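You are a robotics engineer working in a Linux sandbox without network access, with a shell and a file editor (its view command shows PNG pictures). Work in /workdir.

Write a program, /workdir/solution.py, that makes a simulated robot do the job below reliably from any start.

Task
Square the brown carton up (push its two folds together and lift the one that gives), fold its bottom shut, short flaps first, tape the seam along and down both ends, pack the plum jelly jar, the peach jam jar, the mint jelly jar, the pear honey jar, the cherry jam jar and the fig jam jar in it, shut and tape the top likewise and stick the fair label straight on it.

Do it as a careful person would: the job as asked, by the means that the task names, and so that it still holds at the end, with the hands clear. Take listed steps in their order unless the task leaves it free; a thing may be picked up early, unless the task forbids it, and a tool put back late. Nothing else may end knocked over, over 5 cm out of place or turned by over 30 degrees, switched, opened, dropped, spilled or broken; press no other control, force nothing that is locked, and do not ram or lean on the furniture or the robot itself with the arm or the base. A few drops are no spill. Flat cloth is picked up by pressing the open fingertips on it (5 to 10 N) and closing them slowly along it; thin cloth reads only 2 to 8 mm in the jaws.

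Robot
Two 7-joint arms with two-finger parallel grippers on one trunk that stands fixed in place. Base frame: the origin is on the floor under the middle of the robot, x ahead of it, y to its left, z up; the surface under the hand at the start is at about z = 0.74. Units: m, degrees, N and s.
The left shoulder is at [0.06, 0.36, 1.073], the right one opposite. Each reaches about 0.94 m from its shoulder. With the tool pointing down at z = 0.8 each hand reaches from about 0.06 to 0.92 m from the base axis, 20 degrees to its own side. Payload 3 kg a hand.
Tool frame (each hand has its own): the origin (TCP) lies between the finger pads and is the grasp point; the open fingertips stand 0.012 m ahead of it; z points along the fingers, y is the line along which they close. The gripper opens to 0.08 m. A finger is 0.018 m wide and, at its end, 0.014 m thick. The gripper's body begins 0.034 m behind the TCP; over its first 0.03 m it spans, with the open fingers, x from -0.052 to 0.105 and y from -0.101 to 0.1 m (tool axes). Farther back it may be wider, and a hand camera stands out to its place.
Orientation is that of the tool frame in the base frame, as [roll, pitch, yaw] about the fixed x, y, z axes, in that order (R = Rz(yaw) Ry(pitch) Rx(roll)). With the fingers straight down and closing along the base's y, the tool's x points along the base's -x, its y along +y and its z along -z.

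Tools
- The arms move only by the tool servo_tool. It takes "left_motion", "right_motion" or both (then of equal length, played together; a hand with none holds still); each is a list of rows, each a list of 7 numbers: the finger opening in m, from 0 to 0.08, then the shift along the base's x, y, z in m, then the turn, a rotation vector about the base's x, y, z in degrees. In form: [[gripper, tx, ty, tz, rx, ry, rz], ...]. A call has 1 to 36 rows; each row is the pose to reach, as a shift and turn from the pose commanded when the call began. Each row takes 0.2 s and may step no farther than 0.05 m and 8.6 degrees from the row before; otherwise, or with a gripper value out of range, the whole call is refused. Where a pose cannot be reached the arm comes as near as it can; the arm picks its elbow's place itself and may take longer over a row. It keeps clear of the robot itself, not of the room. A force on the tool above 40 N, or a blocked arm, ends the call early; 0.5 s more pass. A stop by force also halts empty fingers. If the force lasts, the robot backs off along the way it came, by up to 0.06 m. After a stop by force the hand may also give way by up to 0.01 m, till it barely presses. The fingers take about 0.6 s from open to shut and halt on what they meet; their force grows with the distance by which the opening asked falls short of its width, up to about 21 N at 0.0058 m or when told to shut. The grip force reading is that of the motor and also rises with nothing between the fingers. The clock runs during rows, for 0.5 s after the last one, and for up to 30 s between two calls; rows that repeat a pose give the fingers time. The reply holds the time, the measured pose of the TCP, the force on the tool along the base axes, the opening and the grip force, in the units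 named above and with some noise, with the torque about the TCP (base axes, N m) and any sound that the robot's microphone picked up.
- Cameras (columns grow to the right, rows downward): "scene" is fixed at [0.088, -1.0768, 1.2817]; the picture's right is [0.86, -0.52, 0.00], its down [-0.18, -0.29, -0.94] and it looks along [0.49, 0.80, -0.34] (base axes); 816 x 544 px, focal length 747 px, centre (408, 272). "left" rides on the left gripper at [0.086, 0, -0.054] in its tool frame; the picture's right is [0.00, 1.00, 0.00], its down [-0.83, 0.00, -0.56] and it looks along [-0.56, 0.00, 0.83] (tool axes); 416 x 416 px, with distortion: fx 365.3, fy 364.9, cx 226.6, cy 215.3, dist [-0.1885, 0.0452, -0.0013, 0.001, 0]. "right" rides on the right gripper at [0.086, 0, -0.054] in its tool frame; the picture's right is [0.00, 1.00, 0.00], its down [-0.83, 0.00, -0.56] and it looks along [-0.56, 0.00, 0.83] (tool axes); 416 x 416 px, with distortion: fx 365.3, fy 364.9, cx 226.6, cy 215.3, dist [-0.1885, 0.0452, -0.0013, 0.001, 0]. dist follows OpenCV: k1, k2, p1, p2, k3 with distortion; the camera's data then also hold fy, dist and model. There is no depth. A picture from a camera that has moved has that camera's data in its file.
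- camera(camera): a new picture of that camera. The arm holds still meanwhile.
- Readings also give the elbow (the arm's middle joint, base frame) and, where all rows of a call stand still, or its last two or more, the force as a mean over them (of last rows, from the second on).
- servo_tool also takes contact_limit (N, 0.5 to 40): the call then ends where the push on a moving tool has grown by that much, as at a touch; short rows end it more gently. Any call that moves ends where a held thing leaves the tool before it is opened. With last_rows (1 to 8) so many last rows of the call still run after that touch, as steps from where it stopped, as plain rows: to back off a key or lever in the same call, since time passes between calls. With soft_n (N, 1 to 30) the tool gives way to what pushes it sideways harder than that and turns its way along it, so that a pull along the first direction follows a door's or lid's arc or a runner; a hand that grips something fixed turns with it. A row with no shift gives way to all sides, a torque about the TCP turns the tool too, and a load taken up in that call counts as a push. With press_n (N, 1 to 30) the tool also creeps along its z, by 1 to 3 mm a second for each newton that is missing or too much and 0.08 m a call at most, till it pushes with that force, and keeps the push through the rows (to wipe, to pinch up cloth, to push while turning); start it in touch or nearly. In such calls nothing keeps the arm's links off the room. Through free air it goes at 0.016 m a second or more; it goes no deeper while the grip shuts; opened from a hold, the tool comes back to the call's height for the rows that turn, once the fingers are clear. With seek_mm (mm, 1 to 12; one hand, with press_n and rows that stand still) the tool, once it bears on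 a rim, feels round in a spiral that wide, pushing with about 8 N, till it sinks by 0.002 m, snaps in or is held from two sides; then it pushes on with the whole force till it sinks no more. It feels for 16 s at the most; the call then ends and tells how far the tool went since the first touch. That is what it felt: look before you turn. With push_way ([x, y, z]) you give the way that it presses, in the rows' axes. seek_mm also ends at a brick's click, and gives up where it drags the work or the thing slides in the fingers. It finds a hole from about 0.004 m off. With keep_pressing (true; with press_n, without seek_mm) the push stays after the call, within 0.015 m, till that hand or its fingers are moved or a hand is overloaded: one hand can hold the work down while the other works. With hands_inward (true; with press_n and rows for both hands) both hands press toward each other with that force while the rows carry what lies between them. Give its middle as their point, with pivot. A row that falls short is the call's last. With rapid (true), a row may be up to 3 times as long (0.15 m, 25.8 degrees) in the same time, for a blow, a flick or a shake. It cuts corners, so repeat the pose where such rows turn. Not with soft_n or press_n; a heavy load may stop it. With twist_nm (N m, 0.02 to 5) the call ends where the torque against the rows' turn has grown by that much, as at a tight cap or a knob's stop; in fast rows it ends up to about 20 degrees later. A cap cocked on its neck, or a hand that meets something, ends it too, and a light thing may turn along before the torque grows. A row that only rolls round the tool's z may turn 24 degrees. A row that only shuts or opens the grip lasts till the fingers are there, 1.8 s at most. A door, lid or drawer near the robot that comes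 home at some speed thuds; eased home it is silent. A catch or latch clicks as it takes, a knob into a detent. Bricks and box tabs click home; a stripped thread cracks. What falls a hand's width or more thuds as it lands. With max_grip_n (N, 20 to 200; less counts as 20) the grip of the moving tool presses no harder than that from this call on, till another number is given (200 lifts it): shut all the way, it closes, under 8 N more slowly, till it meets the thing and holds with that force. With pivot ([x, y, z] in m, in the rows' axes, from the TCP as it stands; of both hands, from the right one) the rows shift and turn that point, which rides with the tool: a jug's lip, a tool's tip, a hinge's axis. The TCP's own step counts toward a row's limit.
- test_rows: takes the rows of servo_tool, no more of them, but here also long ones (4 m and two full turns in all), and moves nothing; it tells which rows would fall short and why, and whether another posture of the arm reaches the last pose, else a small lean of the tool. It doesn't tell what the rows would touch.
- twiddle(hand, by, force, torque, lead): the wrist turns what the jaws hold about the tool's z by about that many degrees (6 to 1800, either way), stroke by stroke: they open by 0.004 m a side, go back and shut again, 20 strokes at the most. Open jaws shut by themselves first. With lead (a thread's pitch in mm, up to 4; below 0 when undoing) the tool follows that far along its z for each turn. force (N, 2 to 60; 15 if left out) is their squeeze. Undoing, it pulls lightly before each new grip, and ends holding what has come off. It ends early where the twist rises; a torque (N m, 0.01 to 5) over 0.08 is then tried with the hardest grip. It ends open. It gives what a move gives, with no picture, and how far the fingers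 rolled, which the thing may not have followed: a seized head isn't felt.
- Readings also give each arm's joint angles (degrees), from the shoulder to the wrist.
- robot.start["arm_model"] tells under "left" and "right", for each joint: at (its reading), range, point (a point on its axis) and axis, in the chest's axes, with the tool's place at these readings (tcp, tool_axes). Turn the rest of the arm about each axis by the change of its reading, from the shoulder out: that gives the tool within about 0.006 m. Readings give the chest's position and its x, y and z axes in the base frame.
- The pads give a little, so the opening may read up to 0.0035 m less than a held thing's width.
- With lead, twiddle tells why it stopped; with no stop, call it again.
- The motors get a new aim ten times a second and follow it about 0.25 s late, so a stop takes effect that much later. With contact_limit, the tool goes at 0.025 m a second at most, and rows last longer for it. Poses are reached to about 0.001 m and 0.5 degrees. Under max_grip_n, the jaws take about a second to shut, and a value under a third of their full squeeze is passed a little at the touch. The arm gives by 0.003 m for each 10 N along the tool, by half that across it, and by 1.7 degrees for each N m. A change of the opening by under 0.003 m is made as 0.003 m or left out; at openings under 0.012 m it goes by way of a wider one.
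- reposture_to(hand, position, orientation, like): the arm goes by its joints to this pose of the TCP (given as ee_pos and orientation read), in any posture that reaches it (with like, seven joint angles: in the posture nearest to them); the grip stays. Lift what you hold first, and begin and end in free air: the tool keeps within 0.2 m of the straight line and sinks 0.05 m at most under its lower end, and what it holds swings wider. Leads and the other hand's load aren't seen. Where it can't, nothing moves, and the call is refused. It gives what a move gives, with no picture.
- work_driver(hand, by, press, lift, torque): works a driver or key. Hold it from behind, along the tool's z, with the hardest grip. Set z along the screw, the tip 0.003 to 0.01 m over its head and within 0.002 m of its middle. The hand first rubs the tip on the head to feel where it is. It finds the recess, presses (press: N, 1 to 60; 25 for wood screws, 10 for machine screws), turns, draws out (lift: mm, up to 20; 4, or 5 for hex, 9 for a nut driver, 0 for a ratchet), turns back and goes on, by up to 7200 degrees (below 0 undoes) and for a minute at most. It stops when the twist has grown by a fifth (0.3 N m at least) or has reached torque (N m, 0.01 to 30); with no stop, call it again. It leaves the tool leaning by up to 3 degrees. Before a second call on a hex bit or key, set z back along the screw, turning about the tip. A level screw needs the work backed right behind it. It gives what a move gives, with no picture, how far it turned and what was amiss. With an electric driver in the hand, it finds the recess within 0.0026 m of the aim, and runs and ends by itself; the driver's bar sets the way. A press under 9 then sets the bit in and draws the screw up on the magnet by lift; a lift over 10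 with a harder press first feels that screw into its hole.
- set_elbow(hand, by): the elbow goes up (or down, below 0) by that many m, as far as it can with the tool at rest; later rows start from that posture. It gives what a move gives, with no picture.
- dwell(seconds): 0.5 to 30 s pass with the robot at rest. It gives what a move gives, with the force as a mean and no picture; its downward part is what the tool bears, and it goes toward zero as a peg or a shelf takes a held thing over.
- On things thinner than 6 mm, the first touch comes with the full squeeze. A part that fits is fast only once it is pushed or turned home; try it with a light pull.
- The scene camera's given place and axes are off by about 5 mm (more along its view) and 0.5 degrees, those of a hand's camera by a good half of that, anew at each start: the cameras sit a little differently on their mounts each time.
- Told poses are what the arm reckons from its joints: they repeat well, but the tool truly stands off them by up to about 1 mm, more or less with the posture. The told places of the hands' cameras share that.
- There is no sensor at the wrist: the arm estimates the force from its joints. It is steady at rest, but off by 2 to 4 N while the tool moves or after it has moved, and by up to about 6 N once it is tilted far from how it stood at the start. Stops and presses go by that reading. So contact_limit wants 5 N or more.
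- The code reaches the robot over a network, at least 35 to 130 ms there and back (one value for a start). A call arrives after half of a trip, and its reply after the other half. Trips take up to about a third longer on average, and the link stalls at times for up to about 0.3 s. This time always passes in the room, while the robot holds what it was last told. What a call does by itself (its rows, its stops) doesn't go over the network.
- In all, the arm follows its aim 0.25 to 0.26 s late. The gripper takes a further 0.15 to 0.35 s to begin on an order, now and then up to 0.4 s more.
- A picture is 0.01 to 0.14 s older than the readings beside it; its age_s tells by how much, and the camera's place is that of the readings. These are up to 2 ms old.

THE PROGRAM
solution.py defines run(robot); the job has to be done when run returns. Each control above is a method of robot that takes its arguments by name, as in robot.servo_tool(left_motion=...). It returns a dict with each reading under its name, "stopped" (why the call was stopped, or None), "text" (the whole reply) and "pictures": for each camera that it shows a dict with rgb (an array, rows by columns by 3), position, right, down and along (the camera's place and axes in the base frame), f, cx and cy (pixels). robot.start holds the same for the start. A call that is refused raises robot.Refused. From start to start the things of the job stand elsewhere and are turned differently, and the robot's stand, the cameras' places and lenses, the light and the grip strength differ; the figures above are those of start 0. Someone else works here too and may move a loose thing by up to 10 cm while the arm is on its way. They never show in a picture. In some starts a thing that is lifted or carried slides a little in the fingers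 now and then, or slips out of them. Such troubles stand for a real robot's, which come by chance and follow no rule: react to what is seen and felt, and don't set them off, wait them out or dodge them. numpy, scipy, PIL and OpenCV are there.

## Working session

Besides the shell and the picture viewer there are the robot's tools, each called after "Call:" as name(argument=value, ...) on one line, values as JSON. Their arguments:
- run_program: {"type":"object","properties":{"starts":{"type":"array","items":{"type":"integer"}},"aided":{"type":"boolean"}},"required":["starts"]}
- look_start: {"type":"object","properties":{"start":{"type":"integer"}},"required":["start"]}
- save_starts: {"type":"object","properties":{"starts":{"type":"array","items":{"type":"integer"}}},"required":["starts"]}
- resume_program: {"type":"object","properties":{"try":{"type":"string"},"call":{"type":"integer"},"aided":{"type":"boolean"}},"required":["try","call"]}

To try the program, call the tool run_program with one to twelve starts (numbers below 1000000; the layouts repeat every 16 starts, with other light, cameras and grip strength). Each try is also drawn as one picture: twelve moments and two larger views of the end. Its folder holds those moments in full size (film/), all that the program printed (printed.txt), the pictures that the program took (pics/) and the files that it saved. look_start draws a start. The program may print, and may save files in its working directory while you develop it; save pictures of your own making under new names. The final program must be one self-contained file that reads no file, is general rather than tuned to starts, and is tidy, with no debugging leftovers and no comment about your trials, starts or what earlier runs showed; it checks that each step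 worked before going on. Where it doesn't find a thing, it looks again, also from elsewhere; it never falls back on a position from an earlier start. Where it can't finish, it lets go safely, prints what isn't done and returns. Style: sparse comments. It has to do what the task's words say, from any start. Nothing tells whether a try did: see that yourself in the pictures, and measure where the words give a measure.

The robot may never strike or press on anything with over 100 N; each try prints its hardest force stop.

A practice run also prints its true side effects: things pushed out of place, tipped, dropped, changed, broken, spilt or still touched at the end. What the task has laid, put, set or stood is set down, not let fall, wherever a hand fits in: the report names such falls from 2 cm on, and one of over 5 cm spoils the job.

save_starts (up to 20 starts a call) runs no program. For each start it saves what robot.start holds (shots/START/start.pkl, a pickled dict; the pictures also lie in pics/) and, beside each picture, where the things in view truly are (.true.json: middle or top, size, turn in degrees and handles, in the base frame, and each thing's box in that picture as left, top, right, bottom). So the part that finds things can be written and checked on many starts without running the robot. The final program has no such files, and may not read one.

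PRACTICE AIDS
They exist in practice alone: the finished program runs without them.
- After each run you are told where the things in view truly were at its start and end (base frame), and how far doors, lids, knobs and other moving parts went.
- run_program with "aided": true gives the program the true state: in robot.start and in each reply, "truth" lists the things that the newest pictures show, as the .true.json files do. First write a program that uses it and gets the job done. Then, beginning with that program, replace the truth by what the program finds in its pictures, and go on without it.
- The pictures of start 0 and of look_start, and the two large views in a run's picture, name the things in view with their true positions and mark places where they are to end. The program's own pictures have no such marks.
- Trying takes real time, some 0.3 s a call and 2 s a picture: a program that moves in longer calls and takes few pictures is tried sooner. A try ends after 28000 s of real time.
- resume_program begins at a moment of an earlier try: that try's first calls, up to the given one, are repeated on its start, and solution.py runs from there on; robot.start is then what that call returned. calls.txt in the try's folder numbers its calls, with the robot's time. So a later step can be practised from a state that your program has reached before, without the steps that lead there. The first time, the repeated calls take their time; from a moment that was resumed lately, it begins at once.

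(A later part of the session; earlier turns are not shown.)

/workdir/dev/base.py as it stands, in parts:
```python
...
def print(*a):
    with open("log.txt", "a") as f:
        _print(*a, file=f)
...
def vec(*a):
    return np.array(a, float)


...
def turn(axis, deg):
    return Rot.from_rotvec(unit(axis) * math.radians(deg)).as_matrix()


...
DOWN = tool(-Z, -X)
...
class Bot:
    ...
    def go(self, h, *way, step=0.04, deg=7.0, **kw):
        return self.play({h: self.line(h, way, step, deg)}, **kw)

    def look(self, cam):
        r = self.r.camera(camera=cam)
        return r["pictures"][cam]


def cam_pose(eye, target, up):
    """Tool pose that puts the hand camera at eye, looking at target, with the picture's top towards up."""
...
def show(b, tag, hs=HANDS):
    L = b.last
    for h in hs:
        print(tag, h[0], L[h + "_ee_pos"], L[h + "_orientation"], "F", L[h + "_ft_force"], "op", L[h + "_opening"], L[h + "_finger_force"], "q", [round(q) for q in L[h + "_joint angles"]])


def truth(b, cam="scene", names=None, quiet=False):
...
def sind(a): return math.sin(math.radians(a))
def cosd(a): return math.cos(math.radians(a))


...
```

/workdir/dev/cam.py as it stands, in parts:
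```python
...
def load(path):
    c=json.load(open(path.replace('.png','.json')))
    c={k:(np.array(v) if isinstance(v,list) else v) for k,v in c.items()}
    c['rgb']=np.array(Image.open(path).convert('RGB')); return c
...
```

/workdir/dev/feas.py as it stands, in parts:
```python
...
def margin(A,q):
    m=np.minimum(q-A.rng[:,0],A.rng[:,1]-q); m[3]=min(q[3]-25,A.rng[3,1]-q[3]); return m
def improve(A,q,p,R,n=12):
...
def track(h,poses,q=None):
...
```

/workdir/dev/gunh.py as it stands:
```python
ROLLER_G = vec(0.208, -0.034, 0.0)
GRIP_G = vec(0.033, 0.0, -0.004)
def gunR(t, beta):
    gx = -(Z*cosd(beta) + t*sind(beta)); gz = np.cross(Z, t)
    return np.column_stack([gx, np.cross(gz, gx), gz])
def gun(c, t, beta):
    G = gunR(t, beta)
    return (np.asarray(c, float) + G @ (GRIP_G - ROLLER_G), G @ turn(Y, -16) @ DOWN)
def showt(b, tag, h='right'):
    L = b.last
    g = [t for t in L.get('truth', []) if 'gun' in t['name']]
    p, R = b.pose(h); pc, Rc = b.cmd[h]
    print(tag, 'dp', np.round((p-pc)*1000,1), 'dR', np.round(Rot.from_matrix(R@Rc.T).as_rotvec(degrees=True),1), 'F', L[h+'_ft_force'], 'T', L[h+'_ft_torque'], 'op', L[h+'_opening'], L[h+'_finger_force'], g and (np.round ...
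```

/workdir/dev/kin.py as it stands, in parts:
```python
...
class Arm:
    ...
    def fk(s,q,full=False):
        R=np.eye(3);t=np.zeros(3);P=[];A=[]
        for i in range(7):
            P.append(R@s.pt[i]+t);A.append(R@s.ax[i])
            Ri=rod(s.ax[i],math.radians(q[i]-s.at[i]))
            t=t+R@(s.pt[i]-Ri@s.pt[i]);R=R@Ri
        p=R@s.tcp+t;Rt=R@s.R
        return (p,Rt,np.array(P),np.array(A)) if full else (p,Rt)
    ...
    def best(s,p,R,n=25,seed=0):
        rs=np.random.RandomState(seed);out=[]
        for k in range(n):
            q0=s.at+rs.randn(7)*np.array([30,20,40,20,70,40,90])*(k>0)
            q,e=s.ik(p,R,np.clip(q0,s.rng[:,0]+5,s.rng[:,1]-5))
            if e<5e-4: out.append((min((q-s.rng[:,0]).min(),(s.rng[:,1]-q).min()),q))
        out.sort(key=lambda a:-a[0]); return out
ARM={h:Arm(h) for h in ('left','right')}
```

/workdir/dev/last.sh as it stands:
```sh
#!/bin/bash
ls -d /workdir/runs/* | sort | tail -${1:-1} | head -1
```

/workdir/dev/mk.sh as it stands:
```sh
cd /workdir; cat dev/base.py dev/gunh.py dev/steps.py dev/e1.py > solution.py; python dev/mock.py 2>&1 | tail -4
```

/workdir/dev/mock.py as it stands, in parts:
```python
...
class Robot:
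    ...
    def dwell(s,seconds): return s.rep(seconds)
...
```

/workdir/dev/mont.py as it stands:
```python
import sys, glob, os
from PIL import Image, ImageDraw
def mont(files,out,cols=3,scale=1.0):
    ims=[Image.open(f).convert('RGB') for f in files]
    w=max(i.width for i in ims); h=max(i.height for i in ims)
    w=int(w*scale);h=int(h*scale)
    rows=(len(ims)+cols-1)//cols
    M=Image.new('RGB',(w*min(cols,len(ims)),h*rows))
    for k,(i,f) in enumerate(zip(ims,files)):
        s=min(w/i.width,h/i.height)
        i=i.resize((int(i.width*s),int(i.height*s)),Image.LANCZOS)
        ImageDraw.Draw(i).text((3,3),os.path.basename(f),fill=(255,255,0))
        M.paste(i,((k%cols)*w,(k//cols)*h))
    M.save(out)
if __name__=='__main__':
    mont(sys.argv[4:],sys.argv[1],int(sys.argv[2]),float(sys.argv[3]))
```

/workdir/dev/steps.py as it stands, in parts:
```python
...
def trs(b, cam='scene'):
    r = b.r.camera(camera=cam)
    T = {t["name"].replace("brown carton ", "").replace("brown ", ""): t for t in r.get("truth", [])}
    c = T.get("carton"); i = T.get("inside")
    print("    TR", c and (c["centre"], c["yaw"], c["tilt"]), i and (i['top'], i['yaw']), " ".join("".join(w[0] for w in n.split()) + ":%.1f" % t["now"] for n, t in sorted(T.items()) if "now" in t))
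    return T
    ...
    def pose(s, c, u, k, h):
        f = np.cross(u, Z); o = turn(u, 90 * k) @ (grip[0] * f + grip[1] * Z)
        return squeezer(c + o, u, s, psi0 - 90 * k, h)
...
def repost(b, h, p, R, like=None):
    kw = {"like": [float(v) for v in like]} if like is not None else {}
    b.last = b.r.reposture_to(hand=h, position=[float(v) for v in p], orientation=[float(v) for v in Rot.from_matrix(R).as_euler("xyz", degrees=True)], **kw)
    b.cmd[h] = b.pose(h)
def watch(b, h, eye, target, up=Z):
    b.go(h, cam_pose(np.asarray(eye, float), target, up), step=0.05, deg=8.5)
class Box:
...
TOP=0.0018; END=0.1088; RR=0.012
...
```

```bash
cd /workdir && python dev/mont.py v/a.png 3 1.3 runs/052_start0/pics/471_right.png runs/052_start0/pics/475_left.png runs/014_start1/pics/*left*.png | head; ls runs/014_start1/pics; cat start0/pics/000_scene.json | head -c 600
```

```text
000_left.json
000_left.png
000_right.json
000_right.png
000_scene.json
000_scene.png
002_left.json
002_left.png
003_right.json
003_right.png
005_left.json
005_left.png
006_right.json
006_right.png
007_scene.json
007_scene.png
{"position": [0.088, -1.0768, 1.2817], "right": [0.8557, -0.5175, 0.0], "down": [-0.177, -0.2927, -0.9397], "along": [0.4863, 0.8041, -0.3421], "f": 747.3, "cx": 408.0, "cy": 272.0, "age_s": 0.091}
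```

View /workdir/v/a.png

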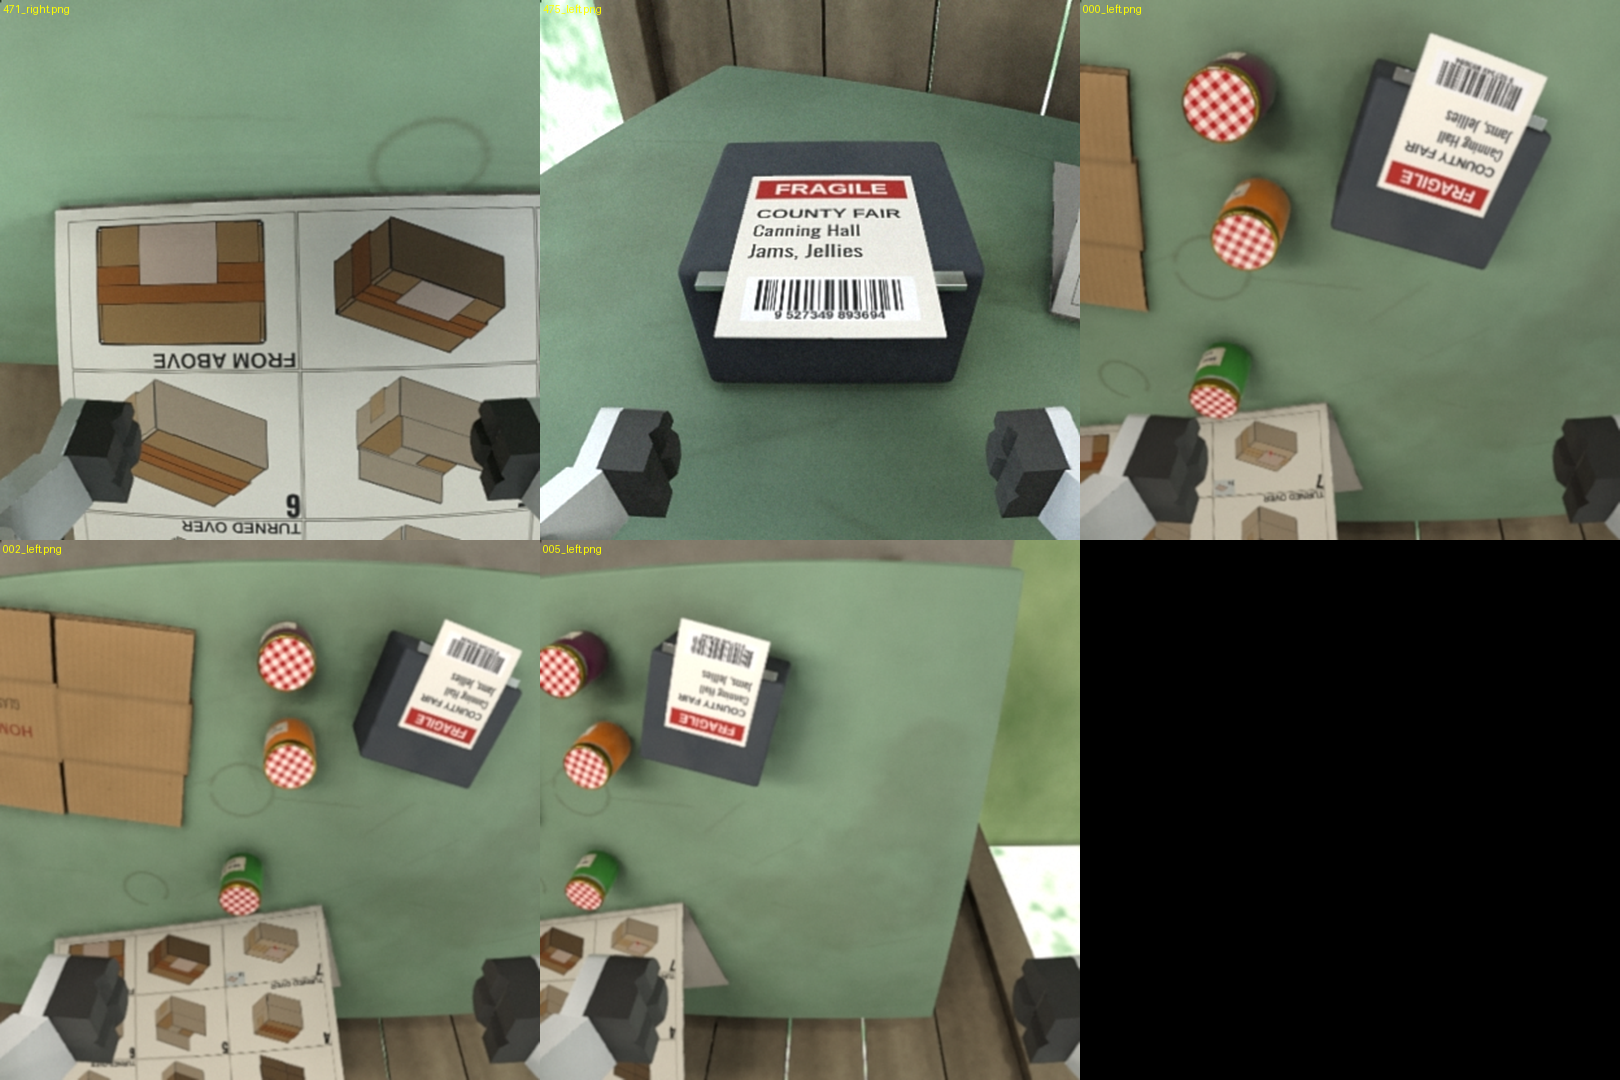

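View /workdir/start0/pics/000_scene.png

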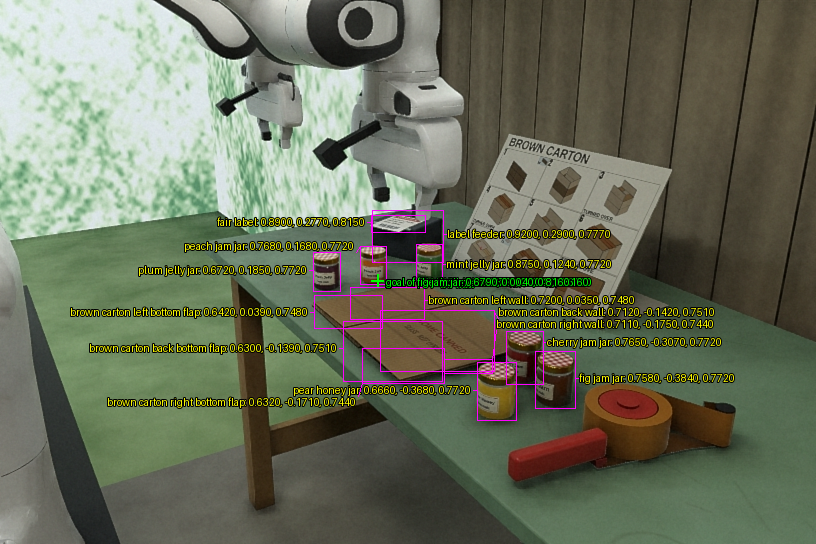

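```bash
cd /workdir && cat > /tmp/l1.py <<'E'
exec(open('/workdir/dev/feas.py').read())
import json
def lab(p,u,th,sy):
    z=u*cosd(th)-Z*sind(th); y=sy*(Z*cosd(th)+u*sind(th))
    return (p,np.column_stack([np.cross(y,z),y,z]))
for sy in (1,-1):
  print('sy',sy,'cam side',lab(0,X,35,sy)[1][:,0])
  for s in range(10):
    T=json.load(open(f'/workdir/runs/014_start{s}/truth.json')); t=T['fair label']; u=turn(Z,t['yaw']+90)@X
    p=vec(*t['centre'])-0.042*u
    l=turn(Z,-8)@X; n=np.cross(Z,l); c=vec(0.675,-0.1,0.86)
    poses=[(vec(0.55,0.3,1.05),DOWN),lab(p-0.05*u+0.1*Z,u,40,sy),lab(p,u,36,sy),lab(p+0.1*Z,u,50,sy),lab(c-0.04*l+0.035*n+0.05*Z,l,55,sy),lab(c-0.04*l+0.035*n,l,55,sy)]
    w,qs=track('left',poses); print(s,w,qs[2],qs[-1])
E
python /tmp/l1.py; tail -5 runs/051_start0/calls.txt | cut -c1-200; sed -n '385,392p' runs/051_start0/calls.txt | cut -c1-200; tail -12 runs/051_start0/log.txt | cut -c1-250
```

```text
sy 1 cam side [-0.  1.  0.]
0 (28, 2, 2) [-136.  -71.  130.   87.  -23.   -3.   -5.] [-89. -64. 123. 102.  72.  20. -98.]
1 (-38, 6, 2) [ -57.   51.   51.  144.   -5.  -33. -136.] [ 83.  54. -46. 105.  53.  11. -89.]
2 (8, 6, 2) [-107.  -66.  122.  132.   -0.  -25.  -17.] [-90. -63. 124. 102.  70.  19. -98.]
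3 (22, 2, 2) [-112.  -77.  127.  102.   97.   -2. -104.] [-89. -63. 124. 102.  71.  20. -98.]
4 (11, 6, 2) [-119.  -67.  126.  118.   -3.  -22.  -22.] [-90. -63. 124. 102.  70.  19. -98.]
5 (22, 7, 2) [-131.  -75.  121.   89.  140.   44. -187.] [-90. -62. 125. 102.  70.  19. -98.]
6 (11, 6, 2) [-123.  -67.  126.  114.   -7.  -22.  -21.] [-90. -63. 124. 102.  71.  19. -98.]
7 (21, 2, 2) [-117.  -78.  127.   94.  100.   -1. -112.] [-89. -64. 123. 102.  72.  20. -98.]
8 (12, 6, 2) [-116.  -67.  125.  120.   -2.  -21.  -20.] [-90. -63. 124. 102.  70.  19. -98.]
9 (-13, 6, 2) [-147.  -51.  153.  118.   -0.  -33.  -64.] [-90. -63. 124. 102.  71.  19. -98.]
sy -1 cam side [ 0. -1.  0.]
0 (12, 2, 2) [-125.  -87.  121.   81.   67.    6.  105.] [-88. -65. 122. 102.  74.  21.  81.]
1 (11, 5, 2) [-114.  -45.  122.  138.  153.   49.  -40.] [-87. -66. 121. 102.  76.  23.  80.]
2 (21, 2, 2) [-97. -78. 120. 112. 137.   6.  40.] [-88. -66. 121. 102.  75.  22.  81.]
3 (24, 2, 2) [-114.  -75.  128.  102.   97.   -4.   75.] [-88. -65. 122. 102.  74.  21.  81.]
4 (21, 2, 2) [-110.  -78.  123.   98.  131.    4.   39.] [-88. -65. 121. 102.  74.  22.  81.]
5 (27, 5, 2) [-134.  -70.  126.   88.  137.   41.  -11.] [-87. -66. 121. 102.  76.  23.  81.]
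6 (21, 2, 2) [-114.  -78.  123.   95.  131.    4.   35.] [-88. -65. 122. 102.  74.  22.  81.]
7 (22, 2, 2) [-118.  -77.  128.   94.  100.   -3.   67.] [-88. -65. 122. 102.  74.  21.  81.]
8 (22, 2, 2) [-109.  -77.  124.  100.  130.    2.   40.] [-88. -65. 122. 102.  74.  21.  81.]
9 (13, 5, 2) [-109.  -76.  118.  107.  151.   26.    5.] [-87. -66. 121. 102.  75.  23.  81.]
386 690.3 s servo_tool
387 690.4 s camera
388 690.6 s camera
389 690.7 s camera
390 691.8 s dwell
385 687.3 s servo_tool
386 690.3 s servo_tool
387 690.4 s camera
388 690.6 s camera
389 690.7 s camera
390 691.8 s dwell
down dp [-2.6  0.3 -0.3] dR [ 0.2  0.7 -0.3] F [-3.4, -1.9, -2.2] T [-0.02, 0.43, 0.15] op 0.0227 21.0 (array([-0.0368,  0.0159,  0.0053]), -11.0, 90)
    tr 658/243 ([0.673, -0.163, 0.787], 170.0, 90) bbf:90 btf:90 bw:91 ftf:90 ltf:90 rtf:90
tilt dp [-0.6 -0.5 -0.4] dR [-0.2 -0.1 -0.1] F [0.7, -2.0, -4.9] T [0.11, 0.1, -0.03] op 0.0225 21.0 (array([-0.0365,  0.0159,  0.0045]), -11.0, 89)
   TEXT heard: snap
cut2 dp [-1.2 -0.2  0.2] dR [-0.1  0.2 -0. ] F [-2.1, -2.7, -3.3] T [0.26, 0.3, -0.12] op 0.0225 20.8 (array([-0.0372,  0.0161,  0.0048]), -11.0, 89)
off dp [-0.5  0.2 -0.1] dR [-0.2 -0.1 -0.2] F [2.4, -1.7, -4.1] T [0.21, 0.06, 0.23] op 0.0225 21.3 (array([-0.0369,  0.016 ,  0.0049]), -11.0, 89)
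up dp [-0.7 -0.6  0.4] dR [ 0.   0.  -0.1] F [0.2, -2.5, -4.4] T [0.26, 0.06, -0.04] op 0.0221 21.1 (array([-0.0366,  0.0172,  0.0049]), -11.0, 90)
away dp [0.4 0.5 0.3] dR [-0.  -0.  -0.1] F [0.9, -2.3, -3.7] T [0.15, -0.04, 0.05] op 0.0221 21.5 (array([-0.0366,  0.0169,  0.0055]), -11.0, 90)
over dp [-0.3  0.2 -0.2] dR [-0.2 -0.1  0. ] F [0.7, 0.3, -5.2] T [0.16, 0.26, -0.18] op 0.0221 20.5 (array([-0.0362,  0.0169,  0.005 ]), -7.0, 1)
down dp [-0.   0.5  0.1] dR [-0.2 -0.1  0. ] F [-0.2, -0.5, -2.4] T [0.16, 0.2, -0.04] op 0.0221 21.2 (array([-0.0358,  0.0165,  0.0052]), -7.0, 1)
free dp [-0.6  0.2 -0.6] dR [-0.2 -0.1  0. ] F [0.0, 0.4, -0.6] T [0.13, -0.07, -0.11] op 0.0359 0.1 (array([-0.004 ,  0.0174,  0.1212]), -7.0, 0)
    ALL ([0.673, -0.163, 0.787], 170.0, 90) btf:90.3 bw:90.7 fbf:90.0 ftf:90.2 ltf:89.9 lw:89.3 rtf:89.9 rw:89.3
```

```bash
cd /workdir && cat > /tmp/l1.py <<'E'
exec(open('/workdir/dev/feas.py').read())
import json
def lab(p,u,th,sy):
    z=u*cosd(th)-Z*sind(th); y=sy*(Z*cosd(th)+u*sind(th))
    return (p,np.column_stack([np.cross(y,z),y,z]))
A=ARM['left']
def top(P,n=2):
    out=[]
    for m,q in A.best(*P,n=30):
        q=improve(A,q,*P,40); out.append((round(margin(A,q).min()),q.round().astype(int).tolist(),A.fk(q,True)[2][3].round(2).tolist()))
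    out.sort(key=lambda a:-a[0]); res=[]
    for o in out:
        if all(np.abs(np.array(o[1])-r[1]).max()>40 for r in res): res.append(o)
    return res[:n]
for sy in (1,):
  for s in (0,1,2,5,9):
    T=json.load(open(f'/workdir/runs/014_start{s}/truth.json')); t=T['fair label']; u=turn(Z,t['yaw']+90)@X
    p=vec(*t['centre'])-0.045*u+0.008*Z
    print(s); [print('   ',r) for r in top(lab(p,u,42,sy),4)]
  l=turn(Z,-8)@X; n=np.cross(Z,l); c=vec(0.675,-0.1,0.86)
  print('place'); [print('   ',r) for r in top(lab(c-0.04*l+0.035*n,l,52,sy),4)]
E
python /tmp/l1.py
```

```text
0
    (45, [0, 54, 10, 81, -92, 27, 17], [0.36, 0.34, 1.19])
1
    (16, [-81, 73, 66, 133, -148, 29, -16], [0.18, 0.66, 1.13])
    (16, [84, 71, -70, 140, 148, 59, -189], [0.17, 0.06, 1.15])
    (16, [-96, -71, 110, 140, 148, 59, -189], [0.17, 0.06, 1.15])
    (9, [-4, 23, 7, 130, 155, 22, 101], [0.26, 0.36, 1.33])
2
    (45, [1, 30, 11, 122, -119, 31, 51], [0.29, 0.34, 1.31])
    (12, [-111, -57, 124, 133, -9, -21, -19], [0.23, 0.11, 1.21])
    (12, [67, 55, -52, 133, 4, -21, -32], [0.23, 0.12, 1.21])
5
    (31, [-34, 68, 39, 81, -95, 1, -45], [0.35, 0.49, 1.13])
    (25, [44, 67, -51, 88, 124, 38, -184], [0.33, 0.19, 1.15])
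    (20, [-20, 59, 21, 91, -42, -13, -82], [0.36, 0.44, 1.17])
    (15, [-21, 69, 45, 60, 134, -18, 90], [0.38, 0.42, 1.13])
9
    (27, [-35, 49, 42, 107, -137, 25, 24], [0.32, 0.47, 1.23])
    (27, [68, 69, -59, 107, 137, 23, -170], [0.24, 0.1, 1.15])
place
    (58, [12, 41, 26, 102, -89, 28, 8], [0.31, 0.27, 1.26])
    (42, [85, 57, -47, 104, 60, 9, -93], [0.15, 0.07, 1.2])
```

```bash
cd /workdir && cat >> dev/steps.py <<'E'
def lab(E, u, th, g=None):
    """Fingertips' meeting edge at E, fingers along u and pitched down by th, closing in the upright plane."""
    z = u * cosd(th) - Z * sind(th); y = Z * cosd(th) + u * sind(th)
    return (E - 0.012 * z, np.column_stack([np.cross(y, z), y, z]), g)
def lt(b):
    for t in b.last.get('truth', []):
        if 'label' in t['name']: print('      ', t['name'], t['centre'], t['size'], t['yaw'], t['tilt'], t.get('foot_top_z'))
E
cat > dev/e1.py <<'E'
def run(robot):
    b = Bot(robot); show(b,'s')
    c=vec(0.89,0.277,0.815); u=turn(Z,24)@X; v=np.cross(Z,u)
    E=c-0.036*u
    P=lab(E,u,40,0.03)
    p,R=b.pose('left'); b.go('left',(vec(0.6,0.3,1.05),DOWN,0.03),step=0.05,deg=8.5)
    repost(b,'left',P[0]-0.06*P[1][:,2]+0.03*Z,P[1],[0,54,10,81,-92,27,17]); show(b,'rep',['left'])
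    watch(b,'right',vec(0.80,0.05,0.97),c-0.03*u); show(b,'w',['right'])
    b.go('left',(P[0]-0.04*P[1][:,2],)); b.look('left')
    b.go('left',P,step=0.01); show(b,'at',['left']); b.look('right'); b.look('left')
    b.go('left',(None,None,0.0)); show(b,'grip',['left']); lt(b); b.look('right'); b.look('left')
    b.go('left',lab(E+0.012*Z-0.002*u,u,42),step=0.004); show(b,'up1',['left']); lt(b); b.look('right')
    b.go('left',lab(E+0.03*Z+0.003*u,u,45),step=0.004); show(b,'up2',['left']); lt(b); b.look('right')
    b.go('left',lab(E+0.06*Z+0.015*u,u,45),step=0.006); show(b,'up3',['left']); lt(b); b.look('right')
    b.go('left',lab(E+0.10*Z+0.01*u,u,45),step=0.01); show(b,'up4',['left']); lt(b); b.look('right');b.look('left')
    b.last=robot.dwell(seconds=0.5)
E
sh dev/mk.sh
```

```text
mock ok: calls 11 time 19
```

Call:
resume_program(try="051_start0", call=390, aided=true)

```text
start 0: the program ran to its end; ended at 713 s after 21 calls; force stops 0; side effects: fair label is still touched; picture: runs/053_start0/film.png
truly, at the start (base frame, m): brown carton middle [0.719, 0.002, 0.742], turned -93.0 degrees; plum jelly jar middle [0.672, 0.185, 0.772], turned -42.0 degrees; brown carton inside top [0.679, 0.004, 0.816], turned -93.0 degrees; peach jam jar middle [0.768, 0.168, 0.772], turned -33.0 degrees; mint jelly jar middle [0.875, 0.124, 0.772], turned -79.0 degrees; pear honey jar middle [0.666, -0.368, 0.772], turned -82.0 degrees; cherry jam jar middle [0.765, -0.307, 0.772], turned -82.0 degrees; fig jam jar middle [0.758, -0.384, 0.772], turned -98.0 degrees; fair label middle [0.89, 0.277, 0.815], turned -66.0 degrees; brown carton right bottom flap middle [0.632, -0.171, 0.744], turned to -0.0 degrees (shut 90.0, open 0.0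); brown carton back bottom flap middle [0.63, -0.139, 0.751], turned to 0.0 degrees (shut 90.0, open 0.0); brown carton left bottom flap middle [0.642, 0.039, 0.748], turned to 0.0 degrees (shut 90.0, open 0.0); brown carton right wall middle [0.711, -0.175, 0.744], turned to 2.0 degrees (shut 90.0, open 0.0); brown carton left wall middle [0.72, 0.035, 0.748], turned to 2.0 degrees (shut 90.0, open 0.0); brown carton back wall middle [0.712, -0.142, 0.751], turned to 178.0 degrees (shut 90.0, open 0.0); label feeder middle [0.92, 0.29, 0.777], turned -66.0 degrees
truly, at the end (base frame, m): brown carton middle [0.673, -0.163, 0.787], turned 170.0 degrees; fair label middle [0.886, 0.275, 0.885], turned -66.0 degrees; label feeder middle [0.92, 0.29, 0.777], turned -66.0 degrees; brown carton back top flap middle [0.692, -0.053, 0.833], turned to 90.3 degrees (shut 90.0, open 0.0); brown carton left wall middle [0.791, -0.109, 0.787], turned to 89.3 degrees (shut 90.0, open 0.0); brown carton front top flap middle [0.68, -0.127, 0.833], turned to 90.2 degrees (shut 90.0, open 0.0); brown carton right top flap middle [0.617, -0.077, 0.829], turned to 89.9 degrees (shut 90.0, open 0.0); leaflet middle [1.07, -0.03, 0.873], turned -87.0 degrees; brown carton front bottom flap middle [0.68, -0.127, 0.742], turned to 90.0 degrees (shut 90.0, open 0.0); brown carton right wall middle [0.581, -0.071, 0.787], turned to 89.3 degrees (shut 90.0, open 0.0)
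truly, parts that move: brown carton right bottom flap turns from 90 (shut) to 0 (open) degrees: -0 at the start, -0 to -0 on the way, -0 at the end; brown carton back bottom flap turns from 90 (shut) to 0 (open) degrees: 0 at the start, 0 to 0 on the way, 0 at the end; brown carton left bottom flap turns from 90 (shut) to 0 (open) degrees: 0 at the start, 0 to 0 on the way, 0 at the end; brown carton right wall turns from 90 (shut) to 0 (open) degrees: 2 at the start, 2 to 89.3 on the way, 89.3 at the end; brown carton left wall turns from 90 (shut) to 0 (open) degrees: 2 at the start, 2 to 89.3 on the way, 89.3 at the end; brown carton back wall turns from 90 (shut) to 0 (open) degrees: 178 at the start, 90.7 to 178 on the way, 90.7 at the end; brown carton front top flap turns from 90 (shut) to 0 (open) degrees: 90.2 at the start, 90.2 to 90.2 on the way, 90.2 at the end; brown carton back top flap turns from 90 (shut) to 0 (open) degrees: 90.3 at the start, 90.3 to 90.3 on the way, 90.3 at the end
```

```bash
cd /workdir && d=$(sh dev/last.sh); cut -c1-230 $d/log.txt; python dev/mont.py v/a.png 5 0.8 $(ls $d/pics/*.png | tail -10)
```

```text
s l [0.5494, 0.2499, 1.1003] [179.9, -0.1, 179.9] F [1.4, 0.1, 1.0] op 0.0703 0.0 q [-12, -10, 23, 124, 4, 65, 9]
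s r [0.6599, -0.1005, 1.0501] [179.9, 0.0, 170.1] F [0.4, -1.3, -0.8] op 0.08 0.1 q [15, 20, 9, 96, -3, 65, 35]
rep l [0.8071, 0.24, 0.8915] [129.8, -0.2, 113.8] F [1.4, 0.5, 2.1] op 0.0302 0.0 q [4, 40, 8, 95, -93, 29, 22]
w r [0.8149, 0.1009, 0.8837] [-151.5, -89.5, 45.4] F [1.1, -2.9, 0.4] op 0.08 0.1 q [6, 80, 40, 49, 78, 42, 48]
at l [0.8485, 0.2591, 0.8224] [130.3, 0.1, 114.0] F [1.0, 1.4, 1.6] op 0.0302 0.0 q [3, 54, 6, 81, -94, 26, 21]
grip l [0.8495, 0.2593, 0.8314] [129.3, 0.2, 113.9] F [-2.7, 3.2, 13.7] op 0.0029 21.1 q [3, 53, 6, 81, -95, 27, 22]
       fair label [0.892, 0.278, 0.823] [0.076, 0.1, 0.0] -66.0 0 [0.815, 0.831]
       label feeder [0.92, 0.29, 0.777] [0.12, 0.118, 0.075] -66.0 0 [0.74, 0.815]
up1 l [0.847, 0.2577, 0.8368] [131.6, 0.2, 114.1] F [2.2, 1.8, 6.2] op 0.0004 20.4 q [2, 52, 8, 82, -90, 27, 18]
       fair label [0.888, 0.275, 0.826] [0.076, 0.1, 0.0] -66.0 3 [0.815, 0.838]
       label feeder [0.92, 0.29, 0.777] [0.12, 0.118, 0.075] -66.0 0 [0.74, 0.815]
up2 l [0.8515, 0.2608, 0.8533] [135.0, 0.1, 114.3] F [-0.4, 1.4, 1.4] op 0.0004 20.6 q [-1, 51, 11, 82, -83, 27, 8]
       fair label [0.891, 0.278, 0.834] [0.076, 0.1, 0.0] -66.0 21 [0.815, 0.854]
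       label feeder [0.92, 0.29, 0.777] [0.12, 0.118, 0.075] -66.0 0 [0.74, 0.815]
up3 l [0.8631, 0.2655, 0.8836] [135.0, 0.1, 114.4] F [0.7, 2.1, 0.2] op 0.0004 20.3 q [-2, 50, 12, 81, -79, 28, 3]
       fair label [0.895, 0.28, 0.85] [0.076, 0.1, 0.0] -66.0 44 [0.815, 0.884]
       label feeder [0.92, 0.29, 0.777] [0.12, 0.118, 0.075] -66.0 0 [0.74, 0.815]
up4 l [0.8578, 0.2628, 0.9231] [135.0, 0.1, 114.3] F [1.3, 1.7, 2.1] op 0.0004 20.1 q [-3, 45, 14, 84, -76, 30, 0]
       fair label [0.886, 0.275, 0.885] [0.076, 0.1, 0.0] -66.0 52 [0.846, 0.924]
       label feeder [0.92, 0.29, 0.777] [0.12, 0.118, 0.075] -66.0 0 [0.74, 0.815]
```

View /workdir/v/a.png

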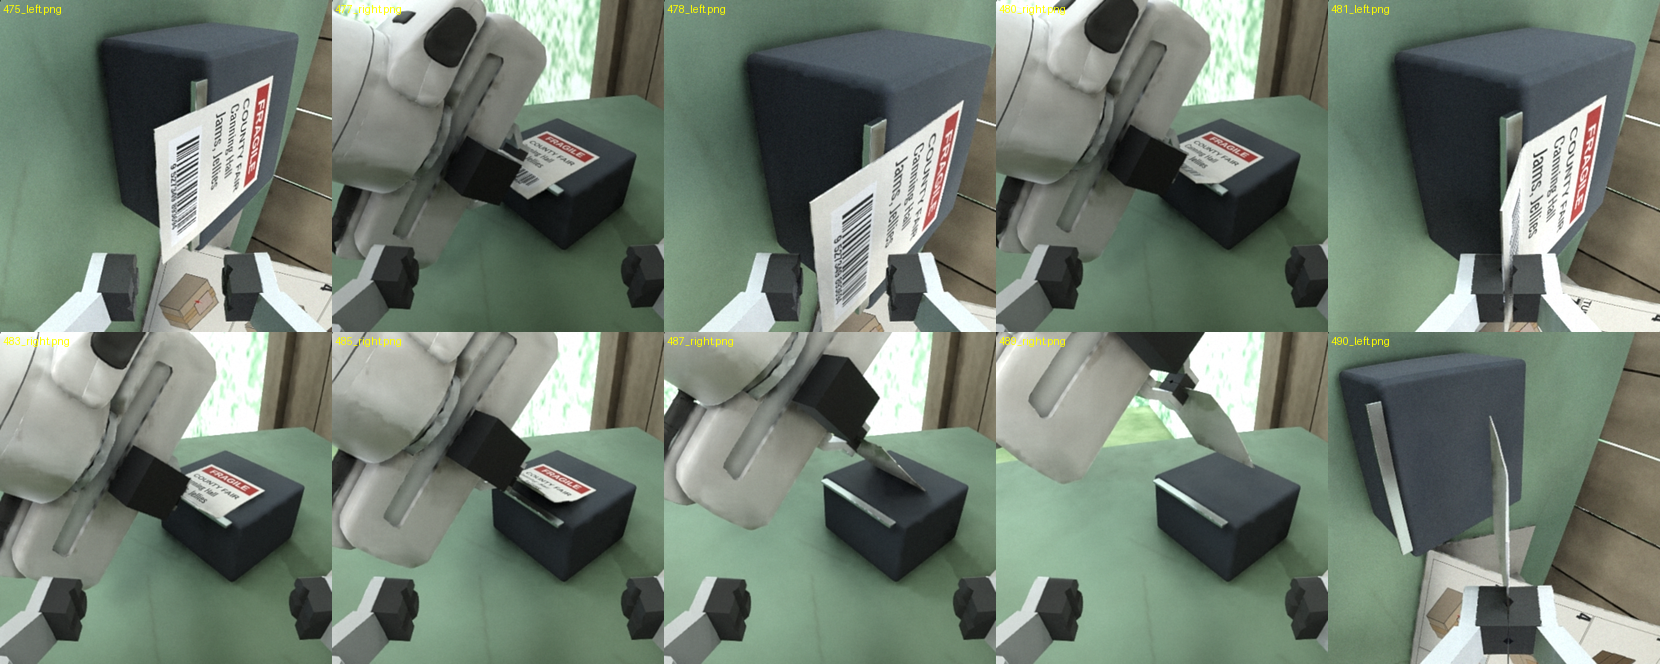

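```bash
cd /workdir
tail -2 runs/053_start0/calls.txt
cat > dev/e1.py <<'E'
def run(robot):
    b = Bot(robot); b.grip['left']=0.0
    B=Box((0.686,-0.0895),-10,0.833); n=0.034
    def P(l,z,th=40,g=None): return lab(B.P(l,n,TOP+z),B.l,th,g)
    b.go('right',(vec(0.70,-0.25,1.05),turn(Z,150)@DOWN),step=0.05,deg=8.5)
    watch(b,'right',B.P(0.10,-0.12,0.12),B.P(0,n,0.01)); show(b,'w',['right'])
    b.go('left',P(-0.011,0.10)); show(b,'over',['left']); b.look('right'); b.look('left'); trs(b,'right')
    for l,z in ((-0.011,0.068),(-0.017,0.056),(-0.024,0.043),(-0.030,0.030),(-0.033,0.020)):
        b.go('left',P(l,z),step=0.005); show(b,'z%.3f'%z,['left']); lt(b); b.look('right')
    b.go('left',P(-0.033,0.023,40,0.008),(None,),(None,)); show(b,'open',['left']); lt(b); b.look('right'); b.look('left')
    p,R=b.cmd['left']
    b.go('left',(p-0.012*B.l+0.004*Z,),step=0.004); show(b,'back',['left']); lt(b); b.look('right')
    b.go('left',(p-0.03*B.l+0.010*Z,),step=0.004); show(b,'back',['left']); lt(b); b.look('right'); b.look('left')
    b.go('left',(p-0.05*B.l+0.05*Z,),step=0.01); show(b,'back',['left']); lt(b); b.look('right')
    b.last=robot.dwell(seconds=0.5); lt(b)
E
sh dev/mk.sh
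```

```text
410 711.5 s camera
411 712.6 s dwell
mock ok: calls 13 time 26
```

Call:
resume_program(try="053_start0", call=411, aided=true)

```text
start 0: the program crashed; ended at 715 s after 1 calls; force stops 0; side effects: fair label is still touched; picture: runs/054_start0/film.png
truly, at the start (base frame, m): brown carton middle [0.719, 0.002, 0.742], turned -93.0 degrees; plum jelly jar middle [0.672, 0.185, 0.772], turned -42.0 degrees; brown carton inside top [0.679, 0.004, 0.816], turned -93.0 degrees; peach jam jar middle [0.768, 0.168, 0.772], turned -33.0 degrees; mint jelly jar middle [0.875, 0.124, 0.772], turned -79.0 degrees; pear honey jar middle [0.666, -0.368, 0.772], turned -82.0 degrees; cherry jam jar middle [0.765, -0.307, 0.772], turned -82.0 degrees; fig jam jar middle [0.758, -0.384, 0.772], turned -98.0 degrees; fair label middle [0.89, 0.277, 0.815], turned -66.0 degrees; brown carton right bottom flap middle [0.632, -0.171, 0.744], turned to -0.0 degrees (shut 90.0, open 0.0); brown carton back bottom flap middle [0.63, -0.139, 0.751], turned to 0.0 degrees (shut 90.0, open 0.0); brown carton left bottom flap middle [0.642, 0.039, 0.748], turned to 0.0 degrees (shut 90.0, open 0.0); brown carton right wall middle [0.711, -0.175, 0.744], turned to 2.0 degrees (shut 90.0, open 0.0); brown carton left wall middle [0.72, 0.035, 0.748], turned to 2.0 degrees (shut 90.0, open 0.0); brown carton back wall middle [0.712, -0.142, 0.751], turned to 178.0 degrees (shut 90.0, open 0.0); label feeder middle [0.92, 0.29, 0.777], turned -66.0 degrees
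truly, at the end (base frame, m): brown carton middle [0.673, -0.163, 0.787], turned 170.0 degrees; fair label middle [0.886, 0.276, 0.885], turned -66.0 degrees; brown carton left top flap middle [0.754, -0.102, 0.829], turned to 89.9 degrees (shut 90.0, open 0.0); brown carton back top flap middle [0.692, -0.053, 0.833], turned to 90.3 degrees (shut 90.0, open 0.0); label feeder middle [0.92, 0.29, 0.777], turned -66.0 degrees; brown carton front top flap middle [0.68, -0.127, 0.833], turned to 90.2 degrees (shut 90.0, open 0.0); brown carton left wall middle [0.791, -0.109, 0.787], turned to 89.3 degrees (shut 90.0, open 0.0); brown carton right top flap middle [0.617, -0.077, 0.829], turned to 89.9 degrees (shut 90.0, open 0.0); brown carton back wall middle [0.698, -0.016, 0.787], turned to 90.7 degrees (shut 90.0, open 0.0); brown carton front bottom flap middle [0.68, -0.127, 0.742], turned to 90.0 degrees (shut 90.0, open 0.0); brown carton right wall middle [0.581, -0.071, 0.787], turned to 89.3 degrees (shut 90.0, open 0.0); leaflet middle [1.07, -0.03, 0.873], turned -87.0 degrees
truly, parts that move: brown carton right bottom flap turns from 90 (shut) to 0 (open) degrees: -0 at the start, -0 to -0 on the way, -0 at the end; brown carton back bottom flap turns from 90 (shut) to 0 (open) degrees: 0 at the start, 0 to 0 on the way, 0 at the end; brown carton left bottom flap turns from 90 (shut) to 0 (open) degrees: 0 at the start, 0 to 0 on the way, 0 at the end; brown carton right wall turns from 90 (shut) to 0 (open) degrees: 2 at the start, 2 to 89.3 on the way, 89.3 at the end; brown carton left wall turns from 90 (shut) to 0 (open) degrees: 2 at the start, 2 to 89.3 on the way, 89.3 at the end; brown carton back wall turns from 90 (shut) to 0 (open) degrees: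 178 at the start, 90.7 to 178 on the way, 90.7 at the end; brown carton front top flap turns from 90 (shut) to 0 (open) degrees: 90.2 at the start, 90.2 to 90.2 on the way, 90.2 at the end; brown carton back top flap turns from 90 (shut) to 0 (open) degrees: 90.3 at the start, 90.3 to 90.3 on the way, 90.3 at the end
Traceback (most recent call last):
  File "solution.py", line 503, in run
    b.go('right',(vec(0.70,-0.25,1.05),turn(Z,150)@DOWN),step=0.05,deg=8.5)
    ~~~~^^^^^^^^^^^^^^^^^^^^^^^^^^^^^^^^^^^^^^^^^^^^^^^^^^^^^^^^^^^^^^^^^^^
  File "solution.py", line 100, in go
    return self.play({h: self.line(h, way, step, deg)}, **kw)
           ~~~~~~~~~^^^^^^^^^^^^^^^^^^^^^^^^^^^^^^^^^^^^^^^^^
  File "solution.py", line 80, in play
    if self.strict and "contact_limit" not in kw: raise RuntimeError("short move")
                                                  ^^^^^^^^^^^^^^^^^^^^^^^^^^^^^^^^
RuntimeError: short move
```

```bash
cd /workdir && cat $(sh dev/last.sh)/log.txt | cut -c1-300; python - <<'E'
import re
s=open('dev/e1.py').read()
s=s.replace("""    b.go('right',(vec(0.70,-0.25,1.05),turn(Z,150)@DOWN),step=0.05,deg=8.5)
    watch(b,'right',B.P(0.10,-0.12,0.12),B.P(0,n,0.01)); show(b,'w',['right'])
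""","""    b.go('right',(vec(0.70,-0.15,1.05),),step=0.05,deg=8.5)
    repost(b,'right',*cam_pose(B.P(0.03,-0.19,0.12),B.P(0,n,0.02),Z)); show(b,'w',['right'])
""")
open('dev/e1.py','w').write(s)
E
sh dev/mk.sh
```

```text
   TEXT right hand out of reach, approached as far as the arm can: row 9 (row 9: joint 7 at its end (1 is at the shoulder); short by 0.022 m and 7.0 degrees)
mock ok: calls 13 time 22
```

Call:
resume_program(try="053_start0", call=411, aided=true)

```text
start 0: the program ran to its end; ended at 735 s after 27 calls; force stops 0; side effects: none; picture: runs/055_start0/film.png
truly, at the start (base frame, m): brown carton middle [0.719, 0.002, 0.742], turned -93.0 degrees; plum jelly jar middle [0.672, 0.185, 0.772], turned -42.0 degrees; brown carton inside top [0.679, 0.004, 0.816], turned -93.0 degrees; peach jam jar middle [0.768, 0.168, 0.772], turned -33.0 degrees; mint jelly jar middle [0.875, 0.124, 0.772], turned -79.0 degrees; pear honey jar middle [0.666, -0.368, 0.772], turned -82.0 degrees; cherry jam jar middle [0.765, -0.307, 0.772], turned -82.0 degrees; fig jam jar middle [0.758, -0.384, 0.772], turned -98.0 degrees; fair label middle [0.89, 0.277, 0.815], turned -66.0 degrees; brown carton right bottom flap middle [0.632, -0.171, 0.744], turned to -0.0 degrees (shut 90.0, open 0.0); brown carton back bottom flap middle [0.63, -0.139, 0.751], turned to 0.0 degrees (shut 90.0, open 0.0); brown carton left bottom flap middle [0.642, 0.039, 0.748], turned to 0.0 degrees (shut 90.0, open 0.0); brown carton right wall middle [0.711, -0.175, 0.744], turned to 2.0 degrees (shut 90.0, open 0.0); brown carton left wall middle [0.72, 0.035, 0.748], turned to 2.0 degrees (shut 90.0, open 0.0); brown carton back wall middle [0.712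, -0.142, 0.751], turned to 178.0 degrees (shut 90.0, open 0.0); label feeder middle [0.92, 0.29, 0.777], turned -66.0 degrees
truly, at the end (base frame, m): brown carton middle [0.673, -0.163, 0.787], turned 170.0 degrees; fair label middle [0.691, -0.057, 0.835], turned -100.0 degrees; brown carton right top flap middle [0.617, -0.077, 0.829], turned to 89.9 degrees (shut 90.0, open 0.0); brown carton front top flap middle [0.68, -0.127, 0.833], turned to 90.2 degrees (shut 90.0, open 0.0); brown carton back top flap middle [0.692, -0.053, 0.833], turned to 90.2 degrees (shut 90.0, open 0.0); brown carton right wall middle [0.581, -0.071, 0.787], turned to 89.3 degrees (shut 90.0, open 0.0); brown carton left top flap middle [0.754, -0.102, 0.829], turned to 89.9 degrees (shut 90.0, open 0.0); brown carton back wall middle [0.698, -0.016, 0.787], turned to 90.7 degrees (shut 90.0, open 0.0); brown carton left wall middle [0.791, -0.109, 0.787], turned to 89.3 degrees (shut 90.0, open 0.0); red tape gun middle [0.731, -0.514, 0.769], turned -7.0 degrees; leaflet middle [1.07, -0.03, 0.873], turned -87.0 degrees
truly, parts that move: brown carton right bottom flap turns from 90 (shut) to 0 (open) degrees: -0 at the start, -0 to -0 on the way, -0 at the end; brown carton back bottom flap turns from 90 (shut) to 0 (open) degrees: 0 at the start, 0 to 0 on the way, 0 at the end; brown carton left bottom flap turns from 90 (shut) to 0 (open) degrees: 0 at the start, 0 to 0 on the way, 0 at the end; brown carton right wall turns from 90 (shut) to 0 (open) degrees: 2 at the start, 2 to 89.3 on the way, 89.3 at the end; brown carton left wall turns from 90 (shut) to 0 (open) degrees: 2 at the start, 2 to 89.3 on the way, 89.3 at the end; brown carton back wall turns from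 90 (shut) to 0 (open) degrees: 178 at the start, 90.7 to 178 on the way, 90.7 at the end; brown carton back top flap turns from 90 (shut) to 0 (open) degrees: 90.3 at the start, 90.2 to 90.3 on the way, 90.2 at the end; brown carton front top flap turns from 90 (shut) to 0 (open) degrees: 90.2 at the start, 90.2 to 90.2 on the way, 90.2 at the end
```

```bash
cd /workdir && d=$(sh dev/last.sh); grep -v feeder $d/log.txt | cut -c1-200; python dev/mont.py v/a.png 5 0.8 $(ls $d/pics/*right.png | tail -10)
```

```text
w r [0.6853, -0.2134, 0.8784] [-0.6, -79.6, -91.7] F [0.7, -3.6, 2.0] op 0.08 0.0 q [-38, 62, 39, 97, 65, 77, 36]
over l [0.6719, -0.0521, 0.9428] [130.1, 0.3, 80.0] F [1.8, 0.5, 0.4] op 0.0004 19.9 q [14, 34, 22, 101, -100, 25, 16]
    TR ([0.673, -0.163, 0.787], 170.0, 90) None btf:90.3 bw:90.7 fbf:90.0 ftf:90.2 ltf:89.9 lw:89.3 rtf:89.9 rw:89.3
z0.068 l [0.6722, -0.0519, 0.9103] [130.1, 0.4, 80.0] F [1.2, 1.5, 1.6] op 0.0004 20.4 q [15, 37, 21, 100, -105, 25, 21]
       fair label [0.705, -0.059, 0.874] [0.076, 0.1, 0.0] -100.0 48 [0.838, 0.911]
z0.056 l [0.6665, -0.0508, 0.8984] [130.1, 0.4, 80.0] F [-0.1, 2.2, 1.7] op 0.0004 20.7 q [15, 38, 21, 101, -107, 26, 24]
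       fair label [0.704, -0.058, 0.867] [0.076, 0.1, 0.0] -100.0 40 [0.835, 0.899]
z0.043 l [0.6595, -0.0495, 0.886] [130.1, 0.4, 80.0] F [0.9, 1.8, 2.5] op 0.0004 20.3 q [16, 38, 20, 102, -110, 26, 26]
       fair label [0.7, -0.057, 0.861] [0.076, 0.1, 0.0] -100.0 30 [0.835, 0.886]
z0.030 l [0.6538, -0.0491, 0.8723] [130.1, 0.4, 80.0] F [0.4, 1.3, 2.1] op 0.0004 20.5 q [16, 39, 20, 102, -112, 27, 29]
       fair label [0.697, -0.057, 0.854] [0.076, 0.1, 0.0] -100.0 20 [0.835, 0.873]
z0.020 l [0.6507, -0.0487, 0.8616] [130.1, 0.4, 79.9] F [2.6, -0.1, 0.5] op 0.0004 20.2 q [16, 40, 20, 102, -114, 27, 31]
       fair label [0.695, -0.057, 0.849] [0.076, 0.1, 0.0] -100.0 7 [0.835, 0.862]
open l [0.6506, -0.0486, 0.8655] [130.3, -0.1, 79.9] F [0.4, 1.3, 0.1] op 0.0088 0.1 q [16, 40, 20, 102, -113, 27, 30]
       fair label [0.694, -0.057, 0.849] [0.076, 0.1, 0.0] -100.0 17 [0.835, 0.863]
back l [0.6394, -0.0461, 0.8695] [130.3, -0.1, 79.9] F [0.5, 0.6, 0.5] op 0.0088 0.1 q [16, 38, 20, 105, -113, 28, 31]
       fair label [0.691, -0.057, 0.835] [0.076, 0.1, 0.0] -100.0 0 [0.835, 0.835]
back l [0.6216, -0.0433, 0.8756] [130.3, -0.1, 79.9] F [1.5, 0.2, 1.8] op 0.0088 0.0 q [16, 35, 21, 108, -114, 28, 33]
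       fair label [0.691, -0.057, 0.835] [0.076, 0.1, 0.0] -100.0 0 [0.835, 0.835]
back l [0.6017, -0.04, 0.9154] [130.3, 0.0, 79.9] F [2.0, 1.0, 0.3] op 0.0088 0.0 q [16, 28, 22, 114, -109, 27, 30]
       fair label [0.691, -0.057, 0.835] [0.076, 0.1, 0.0] -100.0 0 [0.835, 0.835]
       fair label [0.691, -0.057, 0.835] [0.076, 0.1, 0.0] -100.0 0 [0.835, 0.835]
```

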